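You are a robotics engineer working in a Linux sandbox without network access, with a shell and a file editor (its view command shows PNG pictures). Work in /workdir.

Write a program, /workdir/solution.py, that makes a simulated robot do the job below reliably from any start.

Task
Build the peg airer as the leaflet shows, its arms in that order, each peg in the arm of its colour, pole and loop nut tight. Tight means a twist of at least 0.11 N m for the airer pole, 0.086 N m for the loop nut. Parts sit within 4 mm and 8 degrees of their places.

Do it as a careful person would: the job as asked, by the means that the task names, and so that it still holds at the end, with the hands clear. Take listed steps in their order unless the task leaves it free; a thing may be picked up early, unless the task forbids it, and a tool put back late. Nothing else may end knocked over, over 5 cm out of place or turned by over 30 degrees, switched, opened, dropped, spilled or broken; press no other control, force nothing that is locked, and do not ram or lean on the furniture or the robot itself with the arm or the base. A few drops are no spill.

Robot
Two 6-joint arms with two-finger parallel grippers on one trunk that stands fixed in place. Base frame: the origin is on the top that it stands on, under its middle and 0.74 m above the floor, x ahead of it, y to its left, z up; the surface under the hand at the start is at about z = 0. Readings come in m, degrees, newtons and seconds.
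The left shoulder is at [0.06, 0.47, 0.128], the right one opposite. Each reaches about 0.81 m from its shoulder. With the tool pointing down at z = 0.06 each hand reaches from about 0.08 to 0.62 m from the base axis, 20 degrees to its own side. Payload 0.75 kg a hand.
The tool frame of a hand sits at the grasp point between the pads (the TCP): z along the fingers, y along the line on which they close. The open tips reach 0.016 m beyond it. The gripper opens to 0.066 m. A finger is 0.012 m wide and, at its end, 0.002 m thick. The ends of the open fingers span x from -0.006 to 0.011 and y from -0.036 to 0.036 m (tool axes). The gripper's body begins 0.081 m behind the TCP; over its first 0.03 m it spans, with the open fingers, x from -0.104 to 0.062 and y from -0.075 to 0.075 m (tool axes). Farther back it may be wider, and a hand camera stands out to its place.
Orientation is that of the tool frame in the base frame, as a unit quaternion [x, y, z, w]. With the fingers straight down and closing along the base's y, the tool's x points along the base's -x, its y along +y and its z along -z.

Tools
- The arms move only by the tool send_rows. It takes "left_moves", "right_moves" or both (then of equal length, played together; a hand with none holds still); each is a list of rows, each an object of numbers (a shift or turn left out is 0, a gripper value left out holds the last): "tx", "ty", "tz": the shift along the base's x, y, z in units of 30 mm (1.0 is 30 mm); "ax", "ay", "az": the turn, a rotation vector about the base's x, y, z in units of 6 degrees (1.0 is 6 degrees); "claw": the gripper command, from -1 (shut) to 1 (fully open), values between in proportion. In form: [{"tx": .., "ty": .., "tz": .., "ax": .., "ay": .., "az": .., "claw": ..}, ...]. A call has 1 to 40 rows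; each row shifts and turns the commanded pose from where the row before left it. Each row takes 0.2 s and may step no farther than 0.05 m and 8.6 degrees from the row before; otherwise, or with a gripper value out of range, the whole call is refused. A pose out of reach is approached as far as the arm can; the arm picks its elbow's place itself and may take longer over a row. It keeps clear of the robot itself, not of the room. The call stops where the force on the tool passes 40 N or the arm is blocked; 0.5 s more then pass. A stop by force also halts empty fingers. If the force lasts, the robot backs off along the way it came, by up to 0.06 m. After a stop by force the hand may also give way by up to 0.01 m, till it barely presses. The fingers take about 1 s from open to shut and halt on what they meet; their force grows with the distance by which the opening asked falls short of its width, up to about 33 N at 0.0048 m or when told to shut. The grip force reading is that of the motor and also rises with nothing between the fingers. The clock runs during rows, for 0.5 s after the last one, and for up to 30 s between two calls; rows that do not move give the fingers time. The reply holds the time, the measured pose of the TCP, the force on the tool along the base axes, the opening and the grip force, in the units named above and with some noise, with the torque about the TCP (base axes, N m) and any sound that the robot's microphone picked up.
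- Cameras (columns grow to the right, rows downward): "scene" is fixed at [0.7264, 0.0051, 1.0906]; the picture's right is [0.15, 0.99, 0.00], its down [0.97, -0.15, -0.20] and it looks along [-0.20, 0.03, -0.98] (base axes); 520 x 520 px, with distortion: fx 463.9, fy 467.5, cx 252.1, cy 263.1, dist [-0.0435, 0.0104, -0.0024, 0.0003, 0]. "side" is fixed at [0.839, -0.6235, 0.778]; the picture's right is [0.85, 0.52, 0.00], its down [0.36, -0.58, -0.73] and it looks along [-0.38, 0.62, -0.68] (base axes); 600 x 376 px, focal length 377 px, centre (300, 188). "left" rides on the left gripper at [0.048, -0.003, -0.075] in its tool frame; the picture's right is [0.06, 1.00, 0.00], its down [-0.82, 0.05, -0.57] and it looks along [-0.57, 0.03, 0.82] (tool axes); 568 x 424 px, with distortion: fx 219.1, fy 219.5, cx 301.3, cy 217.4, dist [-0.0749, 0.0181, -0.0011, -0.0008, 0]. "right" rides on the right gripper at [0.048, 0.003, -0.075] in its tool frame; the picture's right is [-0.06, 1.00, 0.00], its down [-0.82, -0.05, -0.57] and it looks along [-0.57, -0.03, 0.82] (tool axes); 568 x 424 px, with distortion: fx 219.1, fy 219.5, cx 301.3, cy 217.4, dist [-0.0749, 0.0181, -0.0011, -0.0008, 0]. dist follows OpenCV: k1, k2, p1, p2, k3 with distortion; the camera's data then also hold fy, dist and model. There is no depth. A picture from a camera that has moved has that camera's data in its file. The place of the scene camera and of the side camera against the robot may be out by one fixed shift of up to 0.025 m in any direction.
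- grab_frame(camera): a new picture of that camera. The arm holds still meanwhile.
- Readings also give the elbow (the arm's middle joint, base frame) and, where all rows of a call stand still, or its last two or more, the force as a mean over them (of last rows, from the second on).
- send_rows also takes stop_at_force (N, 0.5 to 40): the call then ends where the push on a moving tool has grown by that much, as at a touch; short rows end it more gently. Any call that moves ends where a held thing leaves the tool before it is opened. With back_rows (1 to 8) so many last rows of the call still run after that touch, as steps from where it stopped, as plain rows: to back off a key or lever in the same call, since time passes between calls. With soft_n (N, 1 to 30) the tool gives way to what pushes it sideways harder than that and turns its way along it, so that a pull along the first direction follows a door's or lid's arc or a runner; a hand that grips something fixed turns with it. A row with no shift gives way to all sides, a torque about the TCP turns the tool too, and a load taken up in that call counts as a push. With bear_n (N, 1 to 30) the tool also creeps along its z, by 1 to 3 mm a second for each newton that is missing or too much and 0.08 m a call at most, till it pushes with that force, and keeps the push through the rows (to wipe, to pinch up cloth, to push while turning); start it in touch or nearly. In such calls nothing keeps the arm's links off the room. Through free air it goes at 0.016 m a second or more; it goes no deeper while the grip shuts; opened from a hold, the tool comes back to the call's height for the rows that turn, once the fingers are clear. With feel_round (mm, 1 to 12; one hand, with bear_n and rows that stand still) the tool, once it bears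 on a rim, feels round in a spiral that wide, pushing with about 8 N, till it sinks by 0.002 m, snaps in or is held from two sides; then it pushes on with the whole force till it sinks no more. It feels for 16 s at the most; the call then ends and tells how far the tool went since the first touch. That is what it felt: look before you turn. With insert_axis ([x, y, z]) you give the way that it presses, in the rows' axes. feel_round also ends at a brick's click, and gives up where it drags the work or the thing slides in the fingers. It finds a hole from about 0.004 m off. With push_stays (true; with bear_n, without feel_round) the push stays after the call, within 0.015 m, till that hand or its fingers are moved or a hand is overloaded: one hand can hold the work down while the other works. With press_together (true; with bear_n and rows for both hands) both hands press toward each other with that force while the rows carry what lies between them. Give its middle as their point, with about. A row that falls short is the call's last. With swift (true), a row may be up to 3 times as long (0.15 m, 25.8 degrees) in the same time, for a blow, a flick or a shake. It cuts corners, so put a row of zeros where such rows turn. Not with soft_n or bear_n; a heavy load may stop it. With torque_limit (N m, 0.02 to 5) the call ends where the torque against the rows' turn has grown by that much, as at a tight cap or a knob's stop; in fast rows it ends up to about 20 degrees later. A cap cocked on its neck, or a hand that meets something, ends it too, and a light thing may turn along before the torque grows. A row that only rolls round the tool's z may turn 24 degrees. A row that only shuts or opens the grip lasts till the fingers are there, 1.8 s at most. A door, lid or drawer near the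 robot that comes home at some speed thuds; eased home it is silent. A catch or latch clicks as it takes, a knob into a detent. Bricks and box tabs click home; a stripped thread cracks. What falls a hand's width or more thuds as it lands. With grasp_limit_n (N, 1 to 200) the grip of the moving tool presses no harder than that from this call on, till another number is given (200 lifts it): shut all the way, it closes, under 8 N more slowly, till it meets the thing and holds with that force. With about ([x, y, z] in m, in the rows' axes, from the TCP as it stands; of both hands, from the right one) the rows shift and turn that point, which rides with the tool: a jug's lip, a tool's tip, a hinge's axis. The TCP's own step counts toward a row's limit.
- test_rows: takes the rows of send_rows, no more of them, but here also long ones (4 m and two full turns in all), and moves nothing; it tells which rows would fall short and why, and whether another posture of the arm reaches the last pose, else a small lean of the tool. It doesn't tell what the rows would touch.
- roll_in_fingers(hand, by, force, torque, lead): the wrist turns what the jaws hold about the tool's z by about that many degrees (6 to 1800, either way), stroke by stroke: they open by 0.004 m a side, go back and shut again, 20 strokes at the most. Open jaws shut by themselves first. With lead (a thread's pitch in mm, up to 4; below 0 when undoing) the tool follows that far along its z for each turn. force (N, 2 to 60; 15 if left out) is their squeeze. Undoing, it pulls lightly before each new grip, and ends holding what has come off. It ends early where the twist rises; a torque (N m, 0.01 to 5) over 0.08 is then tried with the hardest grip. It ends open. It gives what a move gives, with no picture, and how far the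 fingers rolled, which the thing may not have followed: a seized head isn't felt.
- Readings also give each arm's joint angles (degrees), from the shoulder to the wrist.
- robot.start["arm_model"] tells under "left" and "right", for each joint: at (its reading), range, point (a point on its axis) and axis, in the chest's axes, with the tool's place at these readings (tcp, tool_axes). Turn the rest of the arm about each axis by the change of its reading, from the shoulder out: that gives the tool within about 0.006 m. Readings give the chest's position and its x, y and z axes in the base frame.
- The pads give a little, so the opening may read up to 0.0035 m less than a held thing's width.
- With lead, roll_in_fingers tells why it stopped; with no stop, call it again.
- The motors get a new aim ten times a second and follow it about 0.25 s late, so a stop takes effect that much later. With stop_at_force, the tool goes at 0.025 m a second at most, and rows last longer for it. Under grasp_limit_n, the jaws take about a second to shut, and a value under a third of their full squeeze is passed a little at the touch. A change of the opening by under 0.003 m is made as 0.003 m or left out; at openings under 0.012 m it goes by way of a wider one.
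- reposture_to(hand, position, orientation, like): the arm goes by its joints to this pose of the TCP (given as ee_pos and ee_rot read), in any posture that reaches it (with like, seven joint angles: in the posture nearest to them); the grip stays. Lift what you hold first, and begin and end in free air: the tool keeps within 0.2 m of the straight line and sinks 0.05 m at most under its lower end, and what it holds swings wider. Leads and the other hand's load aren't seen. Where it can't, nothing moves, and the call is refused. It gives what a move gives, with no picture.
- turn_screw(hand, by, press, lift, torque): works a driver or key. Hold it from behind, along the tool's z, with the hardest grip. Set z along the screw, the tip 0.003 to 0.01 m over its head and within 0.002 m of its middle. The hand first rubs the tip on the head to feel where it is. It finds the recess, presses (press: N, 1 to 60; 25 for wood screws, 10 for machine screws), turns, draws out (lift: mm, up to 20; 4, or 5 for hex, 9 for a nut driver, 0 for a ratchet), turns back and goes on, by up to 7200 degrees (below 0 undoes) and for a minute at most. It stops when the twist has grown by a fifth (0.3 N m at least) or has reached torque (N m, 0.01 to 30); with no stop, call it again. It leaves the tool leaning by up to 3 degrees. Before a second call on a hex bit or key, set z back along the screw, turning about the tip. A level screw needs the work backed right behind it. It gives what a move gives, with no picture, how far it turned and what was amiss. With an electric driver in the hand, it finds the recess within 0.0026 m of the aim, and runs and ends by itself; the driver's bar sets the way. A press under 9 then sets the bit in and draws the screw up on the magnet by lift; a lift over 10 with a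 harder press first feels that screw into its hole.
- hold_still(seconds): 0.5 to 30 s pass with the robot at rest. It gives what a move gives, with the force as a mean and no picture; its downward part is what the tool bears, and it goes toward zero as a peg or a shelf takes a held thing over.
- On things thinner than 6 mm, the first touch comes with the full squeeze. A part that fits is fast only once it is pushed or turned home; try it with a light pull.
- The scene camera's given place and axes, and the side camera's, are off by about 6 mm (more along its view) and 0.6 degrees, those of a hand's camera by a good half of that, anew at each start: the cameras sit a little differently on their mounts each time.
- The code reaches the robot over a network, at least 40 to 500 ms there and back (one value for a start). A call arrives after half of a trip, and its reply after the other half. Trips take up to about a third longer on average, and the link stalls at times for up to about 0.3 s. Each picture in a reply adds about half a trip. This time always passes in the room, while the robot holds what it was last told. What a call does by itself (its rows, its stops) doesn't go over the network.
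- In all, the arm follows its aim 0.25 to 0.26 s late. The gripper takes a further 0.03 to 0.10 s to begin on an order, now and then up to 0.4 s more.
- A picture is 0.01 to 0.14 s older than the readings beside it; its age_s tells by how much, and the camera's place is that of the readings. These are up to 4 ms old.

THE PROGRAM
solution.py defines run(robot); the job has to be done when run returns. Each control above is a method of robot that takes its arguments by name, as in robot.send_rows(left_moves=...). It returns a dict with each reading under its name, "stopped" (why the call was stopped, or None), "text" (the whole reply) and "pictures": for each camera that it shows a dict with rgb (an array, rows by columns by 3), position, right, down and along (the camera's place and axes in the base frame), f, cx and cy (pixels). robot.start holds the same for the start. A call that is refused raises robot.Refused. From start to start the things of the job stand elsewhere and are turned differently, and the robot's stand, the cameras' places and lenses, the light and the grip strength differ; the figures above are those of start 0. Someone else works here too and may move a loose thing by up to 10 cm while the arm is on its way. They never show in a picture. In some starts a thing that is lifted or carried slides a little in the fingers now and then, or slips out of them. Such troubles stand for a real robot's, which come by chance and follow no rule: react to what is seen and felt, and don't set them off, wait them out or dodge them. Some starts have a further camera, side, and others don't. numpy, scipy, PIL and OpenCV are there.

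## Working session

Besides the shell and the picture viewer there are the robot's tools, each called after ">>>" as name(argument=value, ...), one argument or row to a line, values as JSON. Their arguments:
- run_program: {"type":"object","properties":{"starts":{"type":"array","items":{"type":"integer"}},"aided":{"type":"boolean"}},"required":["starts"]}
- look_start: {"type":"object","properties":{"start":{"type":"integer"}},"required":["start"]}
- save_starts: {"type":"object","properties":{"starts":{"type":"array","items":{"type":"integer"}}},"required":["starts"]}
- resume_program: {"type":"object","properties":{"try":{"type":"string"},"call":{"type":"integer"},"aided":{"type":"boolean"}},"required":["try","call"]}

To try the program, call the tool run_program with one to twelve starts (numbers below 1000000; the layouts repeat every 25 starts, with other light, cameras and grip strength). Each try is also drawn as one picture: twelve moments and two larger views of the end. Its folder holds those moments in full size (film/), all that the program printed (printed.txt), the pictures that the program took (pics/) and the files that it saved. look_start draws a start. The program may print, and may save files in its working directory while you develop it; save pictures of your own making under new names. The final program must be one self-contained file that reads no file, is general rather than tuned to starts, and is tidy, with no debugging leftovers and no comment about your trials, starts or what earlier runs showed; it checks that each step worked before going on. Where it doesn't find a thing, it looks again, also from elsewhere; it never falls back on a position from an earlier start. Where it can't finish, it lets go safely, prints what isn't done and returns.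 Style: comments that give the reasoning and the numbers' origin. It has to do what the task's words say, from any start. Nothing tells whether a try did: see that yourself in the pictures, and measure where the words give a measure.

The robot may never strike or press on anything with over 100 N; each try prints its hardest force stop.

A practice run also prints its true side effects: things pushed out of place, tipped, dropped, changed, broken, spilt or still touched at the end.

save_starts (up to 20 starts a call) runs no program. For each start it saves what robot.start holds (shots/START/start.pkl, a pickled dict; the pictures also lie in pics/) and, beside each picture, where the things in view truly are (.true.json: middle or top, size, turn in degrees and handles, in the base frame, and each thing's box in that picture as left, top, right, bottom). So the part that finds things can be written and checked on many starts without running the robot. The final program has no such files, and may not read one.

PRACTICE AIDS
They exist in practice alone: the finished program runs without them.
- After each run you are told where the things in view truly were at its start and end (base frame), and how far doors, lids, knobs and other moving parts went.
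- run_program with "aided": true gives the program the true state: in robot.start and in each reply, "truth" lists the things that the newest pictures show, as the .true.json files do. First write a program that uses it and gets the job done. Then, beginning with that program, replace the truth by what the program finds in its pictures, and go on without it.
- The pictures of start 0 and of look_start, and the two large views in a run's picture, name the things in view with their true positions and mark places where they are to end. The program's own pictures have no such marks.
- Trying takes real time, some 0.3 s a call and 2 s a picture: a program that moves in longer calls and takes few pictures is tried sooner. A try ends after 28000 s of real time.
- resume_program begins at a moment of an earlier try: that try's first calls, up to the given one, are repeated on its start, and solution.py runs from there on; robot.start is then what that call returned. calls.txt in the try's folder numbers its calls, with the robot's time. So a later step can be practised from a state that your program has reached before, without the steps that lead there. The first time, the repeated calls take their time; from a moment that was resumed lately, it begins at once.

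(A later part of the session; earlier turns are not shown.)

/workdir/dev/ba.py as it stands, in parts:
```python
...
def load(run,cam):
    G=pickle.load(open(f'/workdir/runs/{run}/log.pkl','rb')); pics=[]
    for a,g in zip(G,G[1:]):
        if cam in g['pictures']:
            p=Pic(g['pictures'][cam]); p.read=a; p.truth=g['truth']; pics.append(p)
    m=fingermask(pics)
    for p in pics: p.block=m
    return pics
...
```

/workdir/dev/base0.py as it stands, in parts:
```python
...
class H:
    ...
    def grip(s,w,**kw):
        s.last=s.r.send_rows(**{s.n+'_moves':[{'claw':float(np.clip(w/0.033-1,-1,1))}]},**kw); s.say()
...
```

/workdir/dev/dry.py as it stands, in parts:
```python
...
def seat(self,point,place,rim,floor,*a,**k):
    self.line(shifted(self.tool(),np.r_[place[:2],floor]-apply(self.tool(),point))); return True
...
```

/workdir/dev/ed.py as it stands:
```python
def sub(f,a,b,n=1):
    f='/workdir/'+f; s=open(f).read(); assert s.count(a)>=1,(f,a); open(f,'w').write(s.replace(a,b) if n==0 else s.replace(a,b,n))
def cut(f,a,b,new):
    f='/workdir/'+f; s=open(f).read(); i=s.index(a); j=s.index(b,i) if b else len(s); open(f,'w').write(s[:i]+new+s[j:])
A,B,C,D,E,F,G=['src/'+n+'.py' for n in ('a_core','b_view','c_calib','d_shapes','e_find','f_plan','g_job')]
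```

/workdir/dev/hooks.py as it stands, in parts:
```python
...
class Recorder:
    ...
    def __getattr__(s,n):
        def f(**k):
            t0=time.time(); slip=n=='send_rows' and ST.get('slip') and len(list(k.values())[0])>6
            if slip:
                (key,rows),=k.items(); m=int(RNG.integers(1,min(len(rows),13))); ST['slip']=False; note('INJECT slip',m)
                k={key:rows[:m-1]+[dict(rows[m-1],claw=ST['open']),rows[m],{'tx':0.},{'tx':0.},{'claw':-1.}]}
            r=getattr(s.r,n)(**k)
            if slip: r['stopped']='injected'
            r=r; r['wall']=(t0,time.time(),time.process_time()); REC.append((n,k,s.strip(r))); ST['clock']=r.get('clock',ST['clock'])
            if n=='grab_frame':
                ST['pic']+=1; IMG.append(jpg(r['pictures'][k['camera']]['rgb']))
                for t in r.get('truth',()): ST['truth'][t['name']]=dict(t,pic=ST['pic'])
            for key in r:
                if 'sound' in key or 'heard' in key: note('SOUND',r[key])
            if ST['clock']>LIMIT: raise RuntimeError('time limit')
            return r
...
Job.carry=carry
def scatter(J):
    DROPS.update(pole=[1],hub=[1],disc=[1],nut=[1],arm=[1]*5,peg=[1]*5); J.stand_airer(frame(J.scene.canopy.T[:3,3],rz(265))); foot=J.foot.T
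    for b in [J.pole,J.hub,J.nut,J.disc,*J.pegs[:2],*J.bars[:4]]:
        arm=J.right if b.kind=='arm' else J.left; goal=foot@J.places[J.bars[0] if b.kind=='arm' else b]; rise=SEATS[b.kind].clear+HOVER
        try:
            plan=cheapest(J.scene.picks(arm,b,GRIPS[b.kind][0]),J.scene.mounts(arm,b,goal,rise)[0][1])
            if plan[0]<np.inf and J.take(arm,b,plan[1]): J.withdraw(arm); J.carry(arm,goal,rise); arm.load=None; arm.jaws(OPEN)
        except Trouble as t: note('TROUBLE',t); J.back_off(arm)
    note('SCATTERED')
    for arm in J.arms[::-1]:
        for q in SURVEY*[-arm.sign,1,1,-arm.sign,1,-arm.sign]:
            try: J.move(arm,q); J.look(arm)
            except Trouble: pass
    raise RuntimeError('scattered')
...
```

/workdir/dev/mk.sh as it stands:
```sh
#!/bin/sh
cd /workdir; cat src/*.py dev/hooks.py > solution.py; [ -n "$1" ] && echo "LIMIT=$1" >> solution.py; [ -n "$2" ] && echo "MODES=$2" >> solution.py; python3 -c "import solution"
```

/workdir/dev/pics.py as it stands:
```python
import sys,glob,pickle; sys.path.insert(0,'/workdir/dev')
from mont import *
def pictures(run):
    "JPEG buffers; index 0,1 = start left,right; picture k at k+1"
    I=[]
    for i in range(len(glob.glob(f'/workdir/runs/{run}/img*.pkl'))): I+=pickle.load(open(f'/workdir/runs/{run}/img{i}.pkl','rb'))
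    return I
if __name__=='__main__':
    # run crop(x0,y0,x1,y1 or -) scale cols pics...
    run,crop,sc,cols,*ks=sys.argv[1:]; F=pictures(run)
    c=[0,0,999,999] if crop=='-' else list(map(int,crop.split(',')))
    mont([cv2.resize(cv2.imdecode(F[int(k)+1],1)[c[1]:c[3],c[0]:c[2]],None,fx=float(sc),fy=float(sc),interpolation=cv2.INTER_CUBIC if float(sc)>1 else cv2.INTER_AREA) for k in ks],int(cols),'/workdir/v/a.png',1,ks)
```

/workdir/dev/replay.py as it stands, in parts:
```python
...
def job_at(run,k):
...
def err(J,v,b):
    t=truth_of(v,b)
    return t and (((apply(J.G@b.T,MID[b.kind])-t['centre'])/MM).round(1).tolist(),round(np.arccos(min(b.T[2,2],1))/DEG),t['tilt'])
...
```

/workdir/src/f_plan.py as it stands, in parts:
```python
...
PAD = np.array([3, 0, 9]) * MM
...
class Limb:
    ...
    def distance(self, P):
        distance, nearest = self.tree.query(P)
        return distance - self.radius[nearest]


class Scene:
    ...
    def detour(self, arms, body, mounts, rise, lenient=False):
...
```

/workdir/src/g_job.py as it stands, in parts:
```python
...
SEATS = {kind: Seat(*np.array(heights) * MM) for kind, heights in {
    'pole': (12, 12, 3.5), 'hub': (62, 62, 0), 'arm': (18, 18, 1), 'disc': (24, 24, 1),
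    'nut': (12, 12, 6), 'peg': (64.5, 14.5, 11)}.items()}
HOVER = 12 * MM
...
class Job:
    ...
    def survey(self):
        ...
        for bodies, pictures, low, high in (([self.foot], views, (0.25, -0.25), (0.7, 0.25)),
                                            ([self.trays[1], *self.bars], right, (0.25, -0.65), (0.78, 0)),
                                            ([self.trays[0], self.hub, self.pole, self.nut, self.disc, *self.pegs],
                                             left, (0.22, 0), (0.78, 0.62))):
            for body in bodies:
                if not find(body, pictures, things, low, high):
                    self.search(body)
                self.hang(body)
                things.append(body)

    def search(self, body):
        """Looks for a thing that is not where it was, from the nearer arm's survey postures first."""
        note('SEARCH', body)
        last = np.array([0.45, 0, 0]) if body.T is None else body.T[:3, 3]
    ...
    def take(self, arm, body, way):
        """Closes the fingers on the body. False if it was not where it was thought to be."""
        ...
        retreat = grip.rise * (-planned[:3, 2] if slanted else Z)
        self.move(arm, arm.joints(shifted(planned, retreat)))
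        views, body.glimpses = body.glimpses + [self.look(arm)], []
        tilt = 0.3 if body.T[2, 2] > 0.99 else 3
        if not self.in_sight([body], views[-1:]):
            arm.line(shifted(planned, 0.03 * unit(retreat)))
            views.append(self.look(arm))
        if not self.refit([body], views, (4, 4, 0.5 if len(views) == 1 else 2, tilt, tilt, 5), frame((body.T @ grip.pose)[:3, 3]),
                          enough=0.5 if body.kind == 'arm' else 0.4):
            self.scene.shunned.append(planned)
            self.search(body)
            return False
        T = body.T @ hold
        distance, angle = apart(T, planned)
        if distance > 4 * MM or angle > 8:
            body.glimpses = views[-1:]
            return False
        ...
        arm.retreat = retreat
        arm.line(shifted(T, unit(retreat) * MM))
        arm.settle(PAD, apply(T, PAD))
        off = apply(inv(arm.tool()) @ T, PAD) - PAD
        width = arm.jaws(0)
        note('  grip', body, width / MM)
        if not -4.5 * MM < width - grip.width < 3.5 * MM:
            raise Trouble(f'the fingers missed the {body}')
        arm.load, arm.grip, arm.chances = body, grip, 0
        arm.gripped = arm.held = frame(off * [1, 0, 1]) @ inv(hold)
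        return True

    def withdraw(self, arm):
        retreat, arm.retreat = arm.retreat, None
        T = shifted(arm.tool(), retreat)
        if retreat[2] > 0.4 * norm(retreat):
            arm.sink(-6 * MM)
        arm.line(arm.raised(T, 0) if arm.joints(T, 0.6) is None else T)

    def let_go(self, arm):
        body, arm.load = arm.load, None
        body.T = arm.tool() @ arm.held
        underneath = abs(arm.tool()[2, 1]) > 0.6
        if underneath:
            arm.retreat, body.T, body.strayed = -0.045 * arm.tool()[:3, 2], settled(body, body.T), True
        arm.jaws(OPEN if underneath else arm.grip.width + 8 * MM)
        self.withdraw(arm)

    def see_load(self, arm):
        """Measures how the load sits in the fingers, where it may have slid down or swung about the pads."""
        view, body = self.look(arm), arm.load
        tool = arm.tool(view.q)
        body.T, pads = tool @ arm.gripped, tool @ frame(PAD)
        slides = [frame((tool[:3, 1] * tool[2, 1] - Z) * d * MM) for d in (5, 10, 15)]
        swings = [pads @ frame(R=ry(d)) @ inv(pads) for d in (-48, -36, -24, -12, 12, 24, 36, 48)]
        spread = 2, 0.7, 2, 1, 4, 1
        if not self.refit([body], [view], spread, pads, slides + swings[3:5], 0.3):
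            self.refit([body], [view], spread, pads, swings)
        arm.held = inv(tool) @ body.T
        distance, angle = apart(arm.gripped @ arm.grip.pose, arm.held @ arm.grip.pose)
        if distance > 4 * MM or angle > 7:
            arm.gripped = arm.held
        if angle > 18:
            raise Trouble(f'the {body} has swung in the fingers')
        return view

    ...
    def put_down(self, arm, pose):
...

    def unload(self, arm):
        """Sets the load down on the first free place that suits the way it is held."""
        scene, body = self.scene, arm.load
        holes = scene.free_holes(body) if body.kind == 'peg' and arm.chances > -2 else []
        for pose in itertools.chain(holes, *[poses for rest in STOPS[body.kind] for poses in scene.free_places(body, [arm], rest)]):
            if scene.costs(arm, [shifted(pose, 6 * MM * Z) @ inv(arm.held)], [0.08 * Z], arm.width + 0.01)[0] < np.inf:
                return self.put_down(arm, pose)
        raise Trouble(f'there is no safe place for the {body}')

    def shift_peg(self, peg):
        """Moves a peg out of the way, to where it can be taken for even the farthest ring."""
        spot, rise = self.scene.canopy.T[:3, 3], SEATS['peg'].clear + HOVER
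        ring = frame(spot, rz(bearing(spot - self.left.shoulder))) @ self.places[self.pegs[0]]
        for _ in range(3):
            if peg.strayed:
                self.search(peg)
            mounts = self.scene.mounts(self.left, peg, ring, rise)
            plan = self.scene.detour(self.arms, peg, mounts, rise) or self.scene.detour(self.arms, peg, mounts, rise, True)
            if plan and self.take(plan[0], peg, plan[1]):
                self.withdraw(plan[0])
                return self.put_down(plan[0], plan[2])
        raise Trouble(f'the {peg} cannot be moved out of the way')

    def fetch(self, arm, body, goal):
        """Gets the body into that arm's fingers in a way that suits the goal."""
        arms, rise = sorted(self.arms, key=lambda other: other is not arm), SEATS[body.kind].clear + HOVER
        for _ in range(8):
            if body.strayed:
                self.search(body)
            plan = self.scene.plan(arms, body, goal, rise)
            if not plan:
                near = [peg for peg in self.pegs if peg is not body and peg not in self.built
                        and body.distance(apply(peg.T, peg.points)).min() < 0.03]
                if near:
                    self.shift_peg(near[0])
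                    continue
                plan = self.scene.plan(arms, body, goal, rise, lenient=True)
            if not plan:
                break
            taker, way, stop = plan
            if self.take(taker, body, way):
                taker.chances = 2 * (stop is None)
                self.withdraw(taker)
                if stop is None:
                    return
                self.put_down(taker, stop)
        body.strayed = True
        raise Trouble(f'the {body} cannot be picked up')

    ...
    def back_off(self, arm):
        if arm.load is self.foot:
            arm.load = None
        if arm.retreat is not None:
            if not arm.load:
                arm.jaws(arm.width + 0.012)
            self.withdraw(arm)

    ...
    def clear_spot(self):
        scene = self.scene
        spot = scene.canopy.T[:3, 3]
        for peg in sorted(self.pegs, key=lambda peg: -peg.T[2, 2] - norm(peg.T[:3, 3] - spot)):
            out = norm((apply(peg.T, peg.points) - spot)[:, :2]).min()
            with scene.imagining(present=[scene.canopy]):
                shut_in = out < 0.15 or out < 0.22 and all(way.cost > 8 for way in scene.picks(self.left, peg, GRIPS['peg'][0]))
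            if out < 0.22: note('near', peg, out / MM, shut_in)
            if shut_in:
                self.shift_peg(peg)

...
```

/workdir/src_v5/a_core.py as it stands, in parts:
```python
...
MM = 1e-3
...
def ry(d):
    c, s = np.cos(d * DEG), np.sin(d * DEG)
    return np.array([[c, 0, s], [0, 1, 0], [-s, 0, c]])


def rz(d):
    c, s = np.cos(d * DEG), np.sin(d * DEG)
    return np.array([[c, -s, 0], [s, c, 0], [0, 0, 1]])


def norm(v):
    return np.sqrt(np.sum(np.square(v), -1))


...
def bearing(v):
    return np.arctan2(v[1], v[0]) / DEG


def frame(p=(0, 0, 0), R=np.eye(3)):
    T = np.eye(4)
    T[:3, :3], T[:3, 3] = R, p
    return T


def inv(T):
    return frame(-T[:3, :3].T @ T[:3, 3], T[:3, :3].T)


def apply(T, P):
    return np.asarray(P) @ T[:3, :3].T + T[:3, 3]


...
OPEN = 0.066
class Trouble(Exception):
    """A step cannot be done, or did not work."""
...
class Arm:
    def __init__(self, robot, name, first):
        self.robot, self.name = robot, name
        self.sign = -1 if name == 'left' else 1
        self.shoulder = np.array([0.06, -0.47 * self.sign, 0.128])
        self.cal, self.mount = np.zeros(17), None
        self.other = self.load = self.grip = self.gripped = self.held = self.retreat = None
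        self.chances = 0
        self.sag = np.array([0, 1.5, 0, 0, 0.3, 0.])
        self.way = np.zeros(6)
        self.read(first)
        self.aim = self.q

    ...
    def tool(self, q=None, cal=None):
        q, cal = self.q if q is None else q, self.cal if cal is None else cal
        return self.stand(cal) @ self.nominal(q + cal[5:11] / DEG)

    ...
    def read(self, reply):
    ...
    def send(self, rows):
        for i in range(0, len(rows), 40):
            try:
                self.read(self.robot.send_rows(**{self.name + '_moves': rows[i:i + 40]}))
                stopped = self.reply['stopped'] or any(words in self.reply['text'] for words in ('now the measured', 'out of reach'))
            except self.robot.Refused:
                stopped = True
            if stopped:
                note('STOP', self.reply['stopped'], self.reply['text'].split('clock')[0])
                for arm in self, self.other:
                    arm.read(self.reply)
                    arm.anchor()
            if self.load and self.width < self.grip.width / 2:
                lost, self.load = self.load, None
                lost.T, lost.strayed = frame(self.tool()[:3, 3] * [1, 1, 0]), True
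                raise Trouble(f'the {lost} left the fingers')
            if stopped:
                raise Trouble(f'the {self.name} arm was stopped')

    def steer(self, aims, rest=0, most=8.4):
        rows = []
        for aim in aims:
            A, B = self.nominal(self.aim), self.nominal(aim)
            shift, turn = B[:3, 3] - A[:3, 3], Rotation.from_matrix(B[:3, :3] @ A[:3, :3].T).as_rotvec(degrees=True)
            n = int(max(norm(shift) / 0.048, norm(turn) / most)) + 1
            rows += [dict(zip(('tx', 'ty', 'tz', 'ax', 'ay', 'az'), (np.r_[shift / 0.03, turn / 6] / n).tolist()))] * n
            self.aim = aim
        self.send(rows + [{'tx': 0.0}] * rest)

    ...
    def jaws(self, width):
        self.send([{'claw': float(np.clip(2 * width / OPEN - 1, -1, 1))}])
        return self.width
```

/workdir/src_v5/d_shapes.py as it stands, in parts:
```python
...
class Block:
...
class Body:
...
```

View /workdir/v/a.png

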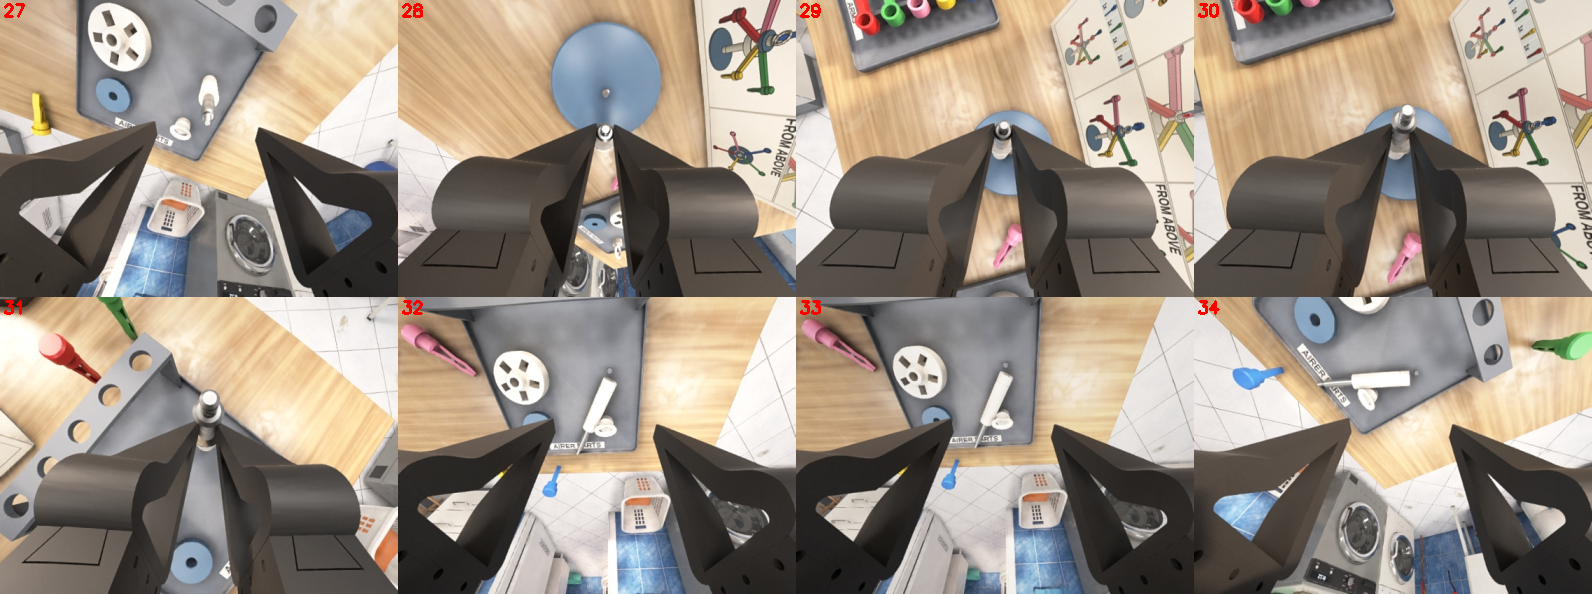

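```bash
cd /workdir && cp -r src src_v6 && python3 - <<'E'
exec(open('/workdir/dev/ed.py').read())
sub(A,"""            if self.load and self.width < self.grip.width / 2:
                lost, self.load = self.load, None
                lost.T, lost.strayed = frame(self.tool()[:3, 3] * [1, 1, 0]), True
                raise Trouble(f'the {lost} left the fingers')
""","""            if self.has_slipped():
                body, self.load = self.load, None
                if self.jaws(0) > 3 * MM:
                    self.load = body
                    raise Trouble(f'the {body} slid down to a thinner part')
                body.T, body.strayed = frame(self.tool()[:3, 3] * [1, 1, 0]), True
                raise Trouble(f'the {body} left the fingers')
""")
sub(A,"""    def steer(self, aims""","""    def has_slipped(self):
        return self.load and self.width < self.grip.width - 6 * MM

    def steer(self, aims""")
sub(G,"for d in (5, 10, 15)]","for d in range(5, 75 if arm.has_slipped() else 20, 5)]")
sub(G,"""        arm.held = inv(tool) @ body.T
""","""        arm.held = inv(tool) @ body.T
        if arm.has_slipped():
            arm.grip = arm.grip._replace(width=arm.width)
""")
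sub(G,"""            arm.load = None
        if arm.retreat is not None:
""","""            arm.load = None
        if arm.load:
            self.see_load(arm)
        if arm.retreat is not None:
""")
sub(G,"arm.jaws(OPEN if underneath else arm.grip.width + 8 * MM)","arm.jaws(OPEN if underneath else 48 * MM if body is self.nut else arm.grip.width + 8 * MM)")
sub(G,"""                things.append(body)

    def search""","""                things.append(body)
        pin = apply(inv(self.trays[0].T), self.pole.T[:3, 3]) / MM
        self.trays[0].solids.append(Block(pin - [5, 5, 4], pin + [5, 5, 12]))

    def search""")
E
sed -n '/def see_load/,/return view/p' src/g_job.py; sh dev/mk.sh; cat dev/off.py; python3 - <<'E'
exec(open('/workdir/dev/replay.py').read())
note=lambda *a:print(*a)
J,v=job_at('040_start164',28); g=v.arm.gripped
for k in (29,30,31):
    J,v=job_at('040_start164',k); v.arm.gripped=g@np.eye(4)
    pads=frame(PAD); v.arm.gripped=pads@frame(R=ry(-36 if k<31 else -38))@inv(pads)@g
    try: J.see_load(v.arm)
    except Trouble as t: print(t)
    print(k,err(J,v,J.pole))
E
```

```text
    def see_load(self, arm):
        """Measures how the load sits in the fingers, where it may have slid down or swung about the pads."""
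        view, body = self.look(arm), arm.load
        tool = arm.tool(view.q)
        body.T, pads = tool @ arm.gripped, tool @ frame(PAD)
        slides = [frame((tool[:3, 1] * tool[2, 1] - Z) * d * MM) for d in range(5, 75 if arm.has_slipped() else 20, 5)]
        swings = [pads @ frame(R=ry(d)) @ inv(pads) for d in (-48, -36, -24, -12, 12, 24, 36, 48)]
        spread = 2, 0.7, 2, 1, 4, 1
        if not self.refit([body], [view], spread, pads, slides + swings[3:5], 0.3):
            self.refit([body], [view], spread, pads, swings)
        arm.held = inv(tool) @ body.T
        if arm.has_slipped():
            arm.grip = arm.grip._replace(width=arm.width)
        distance, angle = apart(arm.gripped @ arm.grip.pose, arm.held @ arm.grip.pose)
        if distance > 4 * MM or angle > 7:
            arm.gripped = arm.held
        if angle > 18:
            raise Trouble(f'the {body} has swung in the fingers')
        return view
import os; os.environ['OMP_NUM_THREADS']=os.environ['OPENBLAS_NUM_THREADS']='1'
import sys,glob,time,json,itertools; sys.path.insert(0,'/workdir/dev'); os.chdir('/workdir')
for _f in sorted(glob.glob('src/*.py'))+['dev/aid.py']: exec(compile(open(_f).read(),_f,'exec'))
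from mont import mont
import tr
SC=np.r_[[MM]*3,[DEG]*8,[MM]*3,[DEG]*3]
def survey_runs(): return sorted([d[5:-8] for d in glob.glob('runs/02[7-9]_*/log.pkl')],key=lambda d:int(d.split('start')[1]))
def load(run):
    S,L=pickle.load(open(f'runs/{run}/log.pkl','rb')); A={n:Arm(None,n,S) for n in ('left','right')}; V=[]; T={t['name']:t for t in S['truth']}
    rd=lambda f:cv2.imread(f)[:,:,::-1]
    for n in A: View(A[n],dict(S['pictures'][n],rgb=rd(f'runs/{run}/pics/000_{n}.png')))
    F=[f for f in sorted(glob.glob(f'runs/{run}/pics/*.png')) if '000_' not in f.split('/')[-1]]
    for f,(n,r,g) in zip(F,L):
        A[n].read(r); v=View(A[n],dict(g['pictures'][n],rgb=rd(f))); v.truth={t['name']:t for t in g['truth']}; T.update(v.truth); V.append(v)
    return list(A.values()),V,T
def cached(run,redo=False):
    A,V,T=load(run); f=f'cache/{run}.pkl'
    if redo or not os.path.exists(f):
        P=calibrate(A,V); pickle.dump(([a.cal for a in A],P),open(f,'wb'))
    C,P=pickle.load(open(f,'rb'))
    for a,c in zip(A,C): a.cal=c
    for v in V: v.place()
    return A,V,T,P
def pmap(f,X):
    import multiprocessing as mp; cv2.setNumThreads(0)
    with mp.get_context('fork').Pool(2) as p: return p.map(f,X,1)
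def bodies_from(T):
    B={}
    for n,t in T.items():
        F=frame(t['centre'][:2]+[t['foot_top_z'][0]],rz(t['yaw'])); k=n.split()[-1]; c=n.split()[0]
        if t['tilt']>5 or k=='leaflet': continue
        if k=='tray': k=n[6:]; c='grey'; F=F@frame(R=rz(-90*(k=='parts tray')))
        if k=='arm': F=F@frame([-.068,0,0])
        if k=='hub': F=F@frame(R=rz(-18))
        B[n]=Body(k,{'foot':'slate','disc':'slate','hub':'white','nut':'white','pole':'white'}.get(k,c),F)
    return B
def rigid(P,Q):
    "2D rigid transform taking P to Q"
    p,q=P[:,:2].mean(0),Q[:,:2].mean(0); a=np.angle(np.sum(((Q[:,:2]-q)@[1,1j])*np.conj((P[:,:2]-p)@[1,1j]))); R=rz(a/DEG)
    return frame(np.r_[q,0]-R@np.r_[p,0],R)
def overlay(v,B,others=(),k=2,box=None):
    im=cv2.resize(v.rgb[:,:,::-1],None,fx=k,fy=k,interpolation=cv2.INTER_CUBIC)
    for b in B:
        for p in v.project(b.outline(v,others)[0]): cv2.circle(im,tuple(np.round(((p+.5)*k-.5)*16).astype(int).tolist()),14,(0,0,0),-1,cv2.LINE_AA,4)
    if box is not None: im=cv2.getRectSubPix(im,(box[1],box[1]),tuple(((v.project(box[0])+.5)*k).tolist()))
    return im
  refit white pole 0.8275862068965517 [24, 19, 16, 18, 23, 21, 21, -2, 29, 27, 1, 24, 28, 25, 19, 6, -7] 55 [-27.5077  -0.9589  30.2916   0.665   -2.0901   0.551 ]
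29 ([0.1, 3.4, 18.0], 4, 5)
  refit white pole 0.39655172413793105 [11, -6, 7, -4, -4, -5, 11, 11, -3, -5, -5, 3, -6, -9, -9, -3, -7] 53 [-0.2422 -0.1958  0.0939 -0.1839 -1.0272 -0.1447]
30 ([-2.0, 1.9, 35.0], 3, 5)
  refit white pole 0.8307692307692308 [27, 23, 18, 29, 31, 25, 33, 26, 0, 0, 24, -1, 20, 18, -3, -5, -7] 56 [-17.5826  -0.3619  24.8125   0.0894   1.675    0.0496]
31 ([0.4, -0.6, -8.3], 2, 1)
```

```bash
cd /workdir && python3 - <<'E'
import glob,re,collections,numpy as np
S=collections.defaultdict(list)
for f in sorted(glob.glob('runs/03[5-9]*/log.txt')+glob.glob('runs/04*/log.txt')):
    L=open(f).read().split('\n')
    for i,l in enumerate(L):
        m=re.search(r' grip (\w+) (\w+) ([\d.]+)',l)
        if m:
            for j in range(i-1,i-4,-1):
                n=re.search(r'refit (\w+) (\w+) ([\d.]+)',L[j])
                if n: S[m[2]].append((float(n[3]),float(m[3]))); break
for k,v in S.items(): print(k,len(v),sorted(v)[:9])
E
```

```text
peg 61 [(0.4, 24.4), (0.45, 24.4), (0.55, 15.2), (0.59, 24.8), (0.61, 24.6), (0.63, 13.9), (0.63, 24.4), (0.66, 24.8), (0.68, 24.4)]
foot 16 [(0.66, 7.2), (0.86, 7.2), (0.87, 7.0), (0.87, 7.4), (0.89, 7.0), (0.89, 7.2), (0.89, 7.4), (0.9, 7.2), (0.91, 7.2)]
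pole 15 [(0.51, 0.0), (0.74, 20.5), (0.9, 20.7), (0.92, 20.5), (0.92, 20.7), (0.92, 20.7), (0.92, 20.7), (0.92, 20.7), (0.92, 20.7)]
hub 10 [(0.91, 20.7), (0.94, 21.1), (0.95, 20.3), (0.96, 20.7), (0.96, 20.8), (0.96, 20.8), (0.96, 20.9), (0.96, 21.1), (0.96, 21.1)]
arm 62 [(0.51, 13.3), (0.65, 10.8), (0.73, 10.7), (0.76, 10.8), (0.79, 10.7), (0.79, 10.8), (0.8, 10.7), (0.8, 10.8), (0.8, 10.9)]
disc 9 [(0.58, 52.5), (0.62, 52.1), (0.69, 51.8), (0.71, 52.9), (0.73, 52.8), (0.77, 52.9), (0.79, 51.3), (0.83, 51.8), (0.87, 51.8)]
nut 12 [(0.73, 23.6), (0.73, 23.6), (0.85, 24.3), (0.87, 24.4), (0.88, 24.4), (0.88, 24.4), (0.89, 23.8), (0.89, 24.4), (0.9, 24.4)]
```

```bash
cd /workdir && python3 - <<'E'
exec(open('/workdir/dev/ed.py').read())
sub(G,"for d in range(5, 75 if arm.has_slipped() else 20, 5)]","for d in (5, 10, 15)]")
sub(G,"""        if arm.has_slipped():
            arm.grip = arm.grip._replace(width=arm.width)
""","")
sub(G,"""        if arm.load:
            self.see_load(arm)
        if arm.retreat is not None:
""","""        if arm.has_slipped():
            self.set_back(arm)
        if arm.retreat is not None:
""")
sub(G,"""    def unload(self, arm):""","""    def set_back(self, arm):
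        \"\"\"Lowers a load that the fingers caught again higher up onto what broke its fall, and lets it go.\"\"\"
        here, place = apply(arm.tool(), PAD), arm.source
        if norm((here - place)[:2]) > 0.02:
            place = np.r_[here[:2], place[2]]
        arm.grip, arm.chances, arm.load.strayed = arm.grip._replace(width=arm.width), 0, True
        arm.retreat = arm.grip.rise * Z
        arm.seat(PAD, place, place[2], place[2], 5 * MM, 3.5 * MM)
        self.let_go(arm)

    def unload(self, arm):""")
sub(G,"arm.load, arm.grip, arm.chances = body, grip, 0","arm.load, arm.grip, arm.chances, arm.source = body, grip, 0, apply(arm.tool(), PAD)")
sub(A,"self.other = self.load = self.grip = self.gripped","self.other = self.load = self.grip = self.source = self.gripped")
sub(G,"enough=0.5 if body.kind == 'arm' else 0.4):","enough=0.6 if body.colour == 'white' else 0.5 if body.kind == 'arm' else 0.4):")
cut(G,"    def shift_peg(self, peg):","    def fetch(self",'''    def shift(self, body):
        """Moves a loose part out of the way, to where it can be taken for its place: a peg, for even the farthest ring."""
        spot, rise = self.scene.canopy.T[:3, 3], SEATS[body.kind].clear + HOVER
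        arms, turn = (self.arms[::-1], 270) if body.kind == 'arm' else (self.arms, bearing(spot - self.left.shoulder))
        goal = frame(spot, rz(turn)) @ next(T for part, T in self.places.items() if part.kind == body.kind)
        for _ in range(3):
            if body.strayed:
                self.search(body)
            mounts = self.scene.mounts(arms[0], body, goal, rise)
            plan = self.scene.detour(arms, body, mounts, rise) or self.scene.detour(arms, body, mounts, rise, True)
            if not plan:
                break
            taker, way, stop = plan
            if self.take(taker, body, way):
                self.withdraw(taker)
                return self.put_down(taker, stop)
        raise Trouble(f'the {body} cannot be moved out of the way')

''')
cut(G,"            if not plan:\n                near =","            taker, way, stop = plan\n            if self.take(taker, body, way):\n                taker.chances",'''            if not plan:
                gaps = {part: body.distance(apply(part.T, part.points)).min() for part in self.places if part not in (body, *self.built)}
                near = sorted((part for part in gaps if gaps[part] < 0.03), key=lambda part: (part.kind != 'peg', gaps[part]))
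                if not near or near[0].kind != 'peg':
                    plan = self.scene.plan(arms, body, goal, rise, lenient=True)
                if not plan and near:
                    self.shift(near[0])
                    continue
            if not plan:
                break
''')
sub(G,"self.shift_peg(peg)","self.shift(peg)")
E
sed -n '/def fetch/,/cannot be picked/p' src/g_job.py; cat dev/dry.py; sed -n 50,70p runs/040_start164/log.txt | cut -c1-150; grep -n "spot" runs/040_start164/log.txt
```

```text
    def fetch(self, arm, body, goal):
        """Gets the body into that arm's fingers in a way that suits the goal."""
        arms, rise = sorted(self.arms, key=lambda other: other is not arm), SEATS[body.kind].clear + HOVER
        for _ in range(8):
            if body.strayed:
                self.search(body)
            plan = self.scene.plan(arms, body, goal, rise)
            if not plan:
                gaps = {part: body.distance(apply(part.T, part.points)).min() for part in self.places if part not in (body, *self.built)}
                near = sorted((part for part in gaps if gaps[part] < 0.03), key=lambda part: (part.kind != 'peg', gaps[part]))
                if not near or near[0].kind != 'peg':
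                    plan = self.scene.plan(arms, body, goal, rise, lenient=True)
                if not plan and near:
                    self.shift(near[0])
                    continue
            if not plan:
                break
            taker, way, stop = plan
            if self.take(taker, body, way):
                taker.chances = 2 * (stop is None)
                self.withdraw(taker)
                if stop is None:
                    return
                self.put_down(taker, stop)
        body.strayed = True
        raise Trouble(f'the {body} cannot be picked up')
exec(open('/workdir/dev/off.py').read())
import traceback
spy=peek=lambda *a:None
def steer(self,aims,rest=0,most=0): self.aim=aims[-1]; self.q=self.aim.copy(); self.reply['left_moment']=[0,0,.3*(J.turned[J.nut]>2200 if J.nut in J.built else J.turned[J.pole]>1100)]
PLAY=PLAY*0
Arm.steer=steer
def jaws(self,w):
    self.width=min(w,OPEN)
    if w==0:
        d,w=min((norm((t.T@g.pose)[:3,3]-apply(self.tool(),PAD)),g.width) for t in J.scene.things for g in GRIPS.get(t.kind,()))
        if d<.01: self.width=w
    return self.width
Arm.jaws=jaws
def seat(self,point,place,rim,floor,*a,**k):
    self.line(shifted(self.tool(),np.r_[place[:2],floor]-apply(self.tool(),point))); return True
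Arm.seat=seat
fit=lambda *a,**k:(1,50)
Job.in_sight=lambda s,b,v:True
ST['n']=0; Job.see_airer=lambda s,v:s.stand_airer(s.foot.T)
class V_: pass
def look(self,arm):
    if not arm.load: arm.jaws(OPEN)
    v=V_(); v.q=arm.q; return v
Job.check_peg=lambda s,p,v:(s.loose.discard(p),s.stand_airer(s.foot.T)); Job.look=look; Job.inspect=lambda s,a:s.stand_airer(s.foot.T); Job.search=lambda s,b:0
def job(run):
    global J,note
    out=[]; note=lambda *a:out.append(' '.join(str(np.round(x,2)) if isinstance(x,(np.ndarray,float)) else str(x) for x in a)) if a[0].strip() not in ('settle','refit','grip','stroke','mount','drag','height','proud','bear') else 0
    class R: start=pickle.load(open(f'runs/{run}/log.pkl','rb'))[0]
    J=Job(R); t0=time.time()
    for a,c in zip(J.arms,pickle.load(open(f'cache/{run}.pkl','rb'))[0]): a.cal=c; a.sag=np.zeros(6); a.q=a.aim=PARK.copy()
    def survey():
        W=pickle.load(open(f'cache/{run}.world','rb')); J.leaflet=Body(*W[0]); J.places.update({p:frame(R=rz(72*k))@frame([o,0,h]) for P,o,h in ((J.bars,POCKET,.116),(J.pegs,POCKET+RING,.0835)) for k,p in enumerate(P)})
        J.scene.things=[J.leaflet,J.foot,J.disc,J.hub,J.pole,J.nut,*J.trays,*J.bars,*J.pegs]
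        for b in J.scene.things: b.T=[w[2] for w in W if w[:2]==(b.kind,b.colour)][0]
    J.survey=survey
    try: J.build(); J.finish(); res='OK'
    except Exception as e: res='FAIL '+(str(e) if isinstance(e,Trouble) else traceback.format_exc()[-260:])
    open(f'cache/{run}.dry','w').write('\n'.join(out))
    short=[o for o in dict.fromkeys(out) if o.startswith(('TROUBLE','press'))]
    return f'{run[9:]} t{time.time()-t0:.0f} {res} via {sum("via" in o for o in out)} {short}'
if 'drop' in sys.argv[0]: job=None
runs=[r for r in survey_runs() if len(sys.argv)<2 or r[9:] in sys.argv[1:]]
if job: print('\n'.join(pmap(job,runs)))
320 c149 p38 refit red peg 0.91  285 [-0.12 0.28 -0.1 0.01 -0.02 -0. ] | err [-0.3, -0.1, 0.3] tilt 0/0
320 c149 p38 refit yellow peg 0.87  213 [ 0.02 -0.17 0.07 0. -0.03 0.4 ] | err [-1.0, -0.1, 2.9] tilt 86/83
320 c149 p38 refit green peg 0.97  294 [-0.31 0.1 -0.08 -0.03 0.02 -0. ] | err [-0.5, 0.0, -0.1] tilt 0/0
320 c149 p38 refit pink peg 0.25  214 [ 0.4 -1.2 -0. 0. 0. -0. ] | err [16.8, 16.7, 28.3] tilt 0/83
320 c149 p38 REVIEW pink peg False | err [-0.6, 0.1, 1.3] tilt 91/83
320 c149 p38 TROUBLE the white pole cannot be picked up
320 c149 p38 mount white pole
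320 c149 p38 SEARCH white pole | err [0.2, 0.2, -0.2] tilt 92/90
371 c160 p42 refit grey parts tray 0.81  422 [ 0.15 -0.11 0.78 0.01 -0.14 0.05] | err [0.1, -0.5, 1.7] tilt 0/0
371 c160 p42 refit white hub 0.98  429 [ 0.03 0.04 0.19 -0. 0.03 0.03] | err [0.6, 0.0, -0.2] tilt 0/0
371 c160 p42 refit white nut 0.91  165 [ 0.15 0.16 -0.03 0. -0.06 0.12] | err [0.5, -0.0, 0.6] tilt 0/0
371 c160 p42 refit slate disc 0.81  151 [-0.09 0.21 0.12 -0.01 -0. 0. ] | err [1.0, 0.2, 0.4] tilt 0/0
371 c160 p42 refit red peg 0.88  288 [ 0.18 0.08 0.05 -0. -0.03 -0. ] | err [-0.1, -0.0, 0.3] tilt 0/0
371 c160 p42 refit yellow peg 0.85  209 [ 0.22 0.03 0.04 0. -0.02 0.06] | err [-0.8, 0.0, 3.0] tilt 86/83
371 c160 p42 refit green peg 0.96  294 [ 0.05 -0.08 0.09 -0.03 -0. -0. ] | err [-0.4, -0.0, -0.0] tilt 0/0
371 c160 p42 refit pink peg 0.86  204 [ 0.54 -0.22 -0.04 0.03 -0.03 -0.54] | err [-0.3, 0.1, 1.3] tilt 91/83
371 c160 p42 TROUBLE the white pole cannot be picked up
4:105 c52 p24 spot [408. 71. 0.]
```

```bash
cd /workdir && sh dev/mk.sh && cat > /tmp/t7.py <<'E'
exec(open('/workdir/dev/replay.py').read())
note=lambda *a:print(*a)
J,v=job_at('040_start164',43); s=J.scene
s.table = Delaunay(np.concatenate([apply(t.T, t.points) for t in s.things] + [[a.shoulder for a in J.arms]])[:, :2])
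s.canopy=Body('canopy',None,frame([.408,.071,0]))
def take(a,b,w): print('take',b,w[:5]); return True
def put(a,T): print('put',T[:3,3]); J.last.T=T
def take(a,b,w): print('take',b,w[:5]); J.last=b; return True
J.take=take; J.withdraw=lambda a:0; J.put_down=put
t=time.time()
try: J.fetch(J.left,J.pole,J.place(J.pole,J.foot))
except Trouble as e: print(e)
print(time.time()-t)
E
python3 /tmp/t7.py; for r in 157 161; do echo == $r; grep -n "TROUBLE\|via\|home?\|INJECT\|STOP\|SOUND" runs/040_start$r/log.txt | cut -c1-130; done
```

```text
== 157
60:392 c203 p39 INJECT slip 9
61:395 c204 p39 SOUND thud
62:395 c204 p39 STOP injected 
63:397 c206 p39 TROUBLE the red arm left the fingers
72:437 c217 p43 via red arm [ 252.4 -336.7 38. ] 0.88 16.37 -16 0.01 0.0 False
108:619 c292 p56 INJECT slip 2
109:622 c293 p56 STOP injected 
110:624 c295 p56 TROUBLE the yellow arm left the fingers
117:658 c305 p60 via yellow arm [ 246.7 -356.8 68. ] 0.8 15.23 8 0.01 0.0 False
124:726 c324 p62 SOUND thud | err [-0.6, -0.4, 0.0] tilt 7/8
155:851 c381 p73 INJECT slip 6
156:854 c382 p73 STOP injected 
157:856 c384 p73 TROUBLE the green arm left the fingers
163:895 c395 p77 via green arm [ 264.4 -241. 38. ] 0.88 12.58 -24 0.01 0.0 False
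456:1858 c919 p145 home? blue peg 0.61 0.74
461:1861 c921 p146 home? red peg 1.08 0.54
496:1939 c961 p151 home? pink peg 1.69 0.85
501:1942 c963 p152 home? yellow peg 1.88 0.34
533:2020 c1005 p157 home? pink peg 2.09 4.12
538:2024 c1007 p158 home? green peg 1.74 1.07
555:2053 c1016 p163 home? red peg 0.35 1.71
560:2053 c1016 p163 home? yellow peg 1.89 0.61
569:2053 c1016 p163 home? blue peg 1.07 0.62
574:2053 c1016 p163 home? pink peg 0.44 0.93
== 161
6:106 c52 p24 via red peg [405.9 403.1 9.5] 1.0 8.21 16 0.03 0 False
145:669 c390 p64 TROUBLE the blue arm has swung in the fingers
147:672 c392 p64 TROUBLE the blue arm cannot be placed as it is held
198:838 c479 p77 INJECT slip 12
199:842 c480 p77 SOUND thud, thud
200:842 c480 p77 STOP injected 
201:844 c482 p77 TROUBLE the slate disc left the fingers
206:860 c491 p81 via yellow peg [407.9 277.3 9.6] 1.0 9.34 40 0.03 0 False
217:906 c502 p86 via yellow peg [320. 361.9 7. ] 0.09 15.57 112 0.03 0 False
303:1274 c722 p101 INJECT slip 9
304:1278 c723 p101 SOUND thud
305:1278 c723 p101 STOP injected 
306:1280 c725 p101 TROUBLE the red peg left the fingers
356:1439 c806 p116 INJECT slip 2
357:1441 c807 p116 SOUND thud
358:1441 c807 p116 STOP injected 
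359:1443 c809 p116 TROUBLE the green peg left the fingers
409:1576 c887 p130 via pink peg [353. 339.1 7. ] 0.09 13.16 -88 0.03 0.0 False
462:1752 c978 p140 home? red peg 0.9 1.39
467:1754 c980 p141 home? green peg 1.69 1.78
499:1821 c1015 p146 home? pink peg 1.44 3.44
504:1824 c1017 p147 home? yellow peg 1.77 0.45
533:1889 c1053 p152 home? blue peg 1.25 1.03
538:1892 c1055 p153 home? yellow peg 1.51 0.15
555:1922 c1064 p158 home? red peg 0.15 1.26
560:1922 c1064 p158 home? yellow peg 1.48 0.43
569:1922 c1064 p158 home? blue peg 0.96 0.83
574:1922 c1064 p158 home? pink peg 0.53 1.09Traceback (most recent call last):
  File "/tmp/t7.py", line 3, in <module>
    J,v=job_at('040_start164',43); s=J.scene
        ~~~~~~^^^^^^^^^^^^^^^^^^^
  File "<string>", line 68, in job_at
IndexError: list index out of range
```

```bash
cd /workdir && sed -i "s/,43)/,42)/" /tmp/t7.py && python3 /tmp/t7.py
```

```text
  via white nut [599.9995 220.       0.    ] 1.0 13.393072827463634 -15 0.026000000000000002 0 False
take white nut (np.float64(4.7282536127393255), np.int64(0), np.int64(5), 0.008, False)
put [0.6  0.22 0.  ]
  direct white pole 85.8779554978813 90 (0.008, False) 0 False
take white pole (np.float64(4.336222168627061), np.int64(0), np.int64(21), 0.008, False)
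41.153972864151
```

```bash
cd /workdir && sed -n 26,52p runs/040_start160/log.txt | grep -v "peg\|tray" | cut -c1-170; python3 - <<'E'
exec(open('/workdir/dev/ed.py').read())
H='/workdir/dev/hooks.py'
sub(H,"""            r=getattr(s.r,n)(**k)
""","""            if n=='send_rows' and ST.get('lift') and len(list(k.values())[0])>6:
                (key,rows),=k.items(); ST['lift']=False; slip=True; note('INJECT lift')
                k={key:[dict(rows[0],claw=-.15),*rows[1:4],{'tx':0.},{'claw':-1.},*rows[4:6]]}
            r=getattr(s.r,n)(**k)
""")
sub(H,"def scatter(J):","""plain_withdraw=Job.withdraw
def withdraw(J,arm):
    if arm.load and DROPS.pop('lift '+arm.load.kind,0): ST['lift']=True
    return plain_withdraw(J,arm)
Job.withdraw=withdraw
def scatter(J):""")
E
python3 dev/dry.py 104 122; sh dev/mk.sh 2800 "{(.444,-.008):{'nut':[1]},(.459,.034):{'lift pole':1},(.439,-.037):{'hub':[1]}}"; python3 - <<'E'
import pickle,glob
for s in (104,105,106):
    f=glob.glob(f'/workdir/runs/02[7-9]_start{s}/log.pkl')[0]; print([t['centre'] for t in pickle.load(open(f,'rb'))[0]['truth'] if t['name']=='airer foot'])
E
```

```text
197 c99 p29 mount white pole
197 c99 p29 SEARCH white pole | err [0.3, 0.1, -0.5] tilt 100/99
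216 c108 p33 refit white hub 0.96  289 [-0.29 -0.2 -0.11 -0. -0.01 0.07] | err [-0.3, -0.5, -1.4] tilt 0/0
216 c108 p33 refit white nut 0.89  166 [-0.48 -0.17 -0.05 0.01 -0.04 -0.05] | err [0.2, -0.4, -0.3] tilt 0/0
216 c108 p33 refit slate disc 0.77  115 [-0.37 -0.05 -0.05 -0. 0.01 0. ] | err [-0.3, -0.4, -0.4] tilt 0/0
216 c108 p33 direct white pole 42.95 -60 (0.008, False) 0 False
234 c111 p34 refit white pole 0.74  56 [ 0.2 -0.1 0. -1. 0.1 -0.6] | err [0.6, -0.1, -0.6] tilt 99/99
239 c114 p34 settle 1 [-0.1 -1. -0.9]
240 c115 p34 grip white pole 20.5
250 c119 p35 refit white pole 0.7 [37, 23, 25, 21, 21, 28] 69 [-0.7 0. -1.8 0.2 0. 0.3] | err [-0.4, -0.6, 0.1] tilt 1/0
250 c119 p35 refit slate foot 0.72  13 [-1.5 -1.2 -0. -0. 0. -0. ] | err [-1.1, -2.0, -0.0] tilt 0/0
252 c121 p36 refit white pole 0.7 [27, 28, 23, 23, 22, 27] 70 [-3.1 0. 0.9 0.1 -0.3 0.2] | err [-1.7, -1.7, -3.3] tilt 1/0
252 c121 p36 refit slate foot 0.83  25 [-1.4 -1.5 -0. -0. 0. -0. ] | err [-1.1, -2.3, -0.0] tilt 0/0
254 c123 p36 settle 1 [-0.47 0.74 -0.89]
271 c142 p36 seat 19 [1.7, -1.6, -3.5, -3.6, -3.5, -3.4, -3.6, -9.4, -11.9, -12.1] [-0.7, 0.6, -12.1, 0.0] floor -8.5
272 c144 p37 refit white pole 0.63 [32, 29, 27, 17, 23, 31] 70 [-0.3 0.2 -1.2 0.9 -2.2 1.7] | err [-1.4, -0.8, -0.3] tilt 1/0
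272 c144 p37 height [2.3 2.3 3.7] True
278 c149 p38 refit slate foot 0.75 [75, 57] 131 [ 2.2 2.2 -0. 0. 0. 0. ] | err [-0.8, -0.1, -0.5] tilt 0/0
278 c149 p38 refit white pole 0.92  57 [ 0.17 -0.02 0.19 -0.23 0.15 0. ] | err [-0.5, 0.2, -0.3] tilt 0/0
283 c151 p39 refit slate foot 0.74 [74, 56] 132 [ 0.23 -0.51 -0. 0. 0. 0. ] | err [-0.6, -0.6, -0.5] tilt 0/0
104 t48 OK via 1 ['press red peg green peg [3.84 4.14 3.73 7.72] [45, 25]', 'press pink peg yellow peg [ inf 2.99  inf 3.27] [25, 25]', 'press blue peg yellow peg [5.27  inf 6.13 5.83] [35, 25]']
122 t108 OK via 3 ['press red peg green peg [3.67 4.1  3.61 8.12] [35, 25]', 'press pink peg yellow peg [ inf 2.99  inf 3.27] [25, 25]', 'press blue peg yellow peg [5.27  inf 6.09 5.67] [35, 25]']
[[0.444, -0.008, 0.016]]
[[0.459, 0.034, 0.016]]
[[0.439, -0.037, 0.016]]Traceback (most recent call last):
  File "<stdin>", line 3, in <module>
  File "<string>", line 2, in sub
FileNotFoundError: [Errno 2] No such file or directory: '/workdir//workdir/dev/hooks.py'
```

```bash
cd /workdir && python3 - <<'E'
exec(open('/workdir/dev/ed.py').read())
H='dev/hooks.py'
sub(H,"""            r=getattr(s.r,n)(**k)
""","""            if n=='send_rows' and ST.get('lift') and len(list(k.values())[0])>6:
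                (key,rows),=k.items(); ST['lift']=False; slip=True; note('INJECT lift')
                k={key:[dict(rows[0],claw=-.15),*rows[1:4],{'tx':0.},{'claw':-1.},*rows[4:6]]}
            r=getattr(s.r,n)(**k)
""")
sub(H,"def scatter(J):","""plain_withdraw=Job.withdraw
def withdraw(J,arm):
    if arm.load and DROPS.pop('lift '+arm.load.kind,0): ST['lift']=True
    return plain_withdraw(J,arm)
Job.withdraw=withdraw
def scatter(J):""")
E
sh dev/mk.sh 2800 "{(.444,-.008):{'nut':[1]},(.459,.034):{'lift pole':1},(.439,-.037):{'hub':[1]}}"
```

```text
(no output)
```

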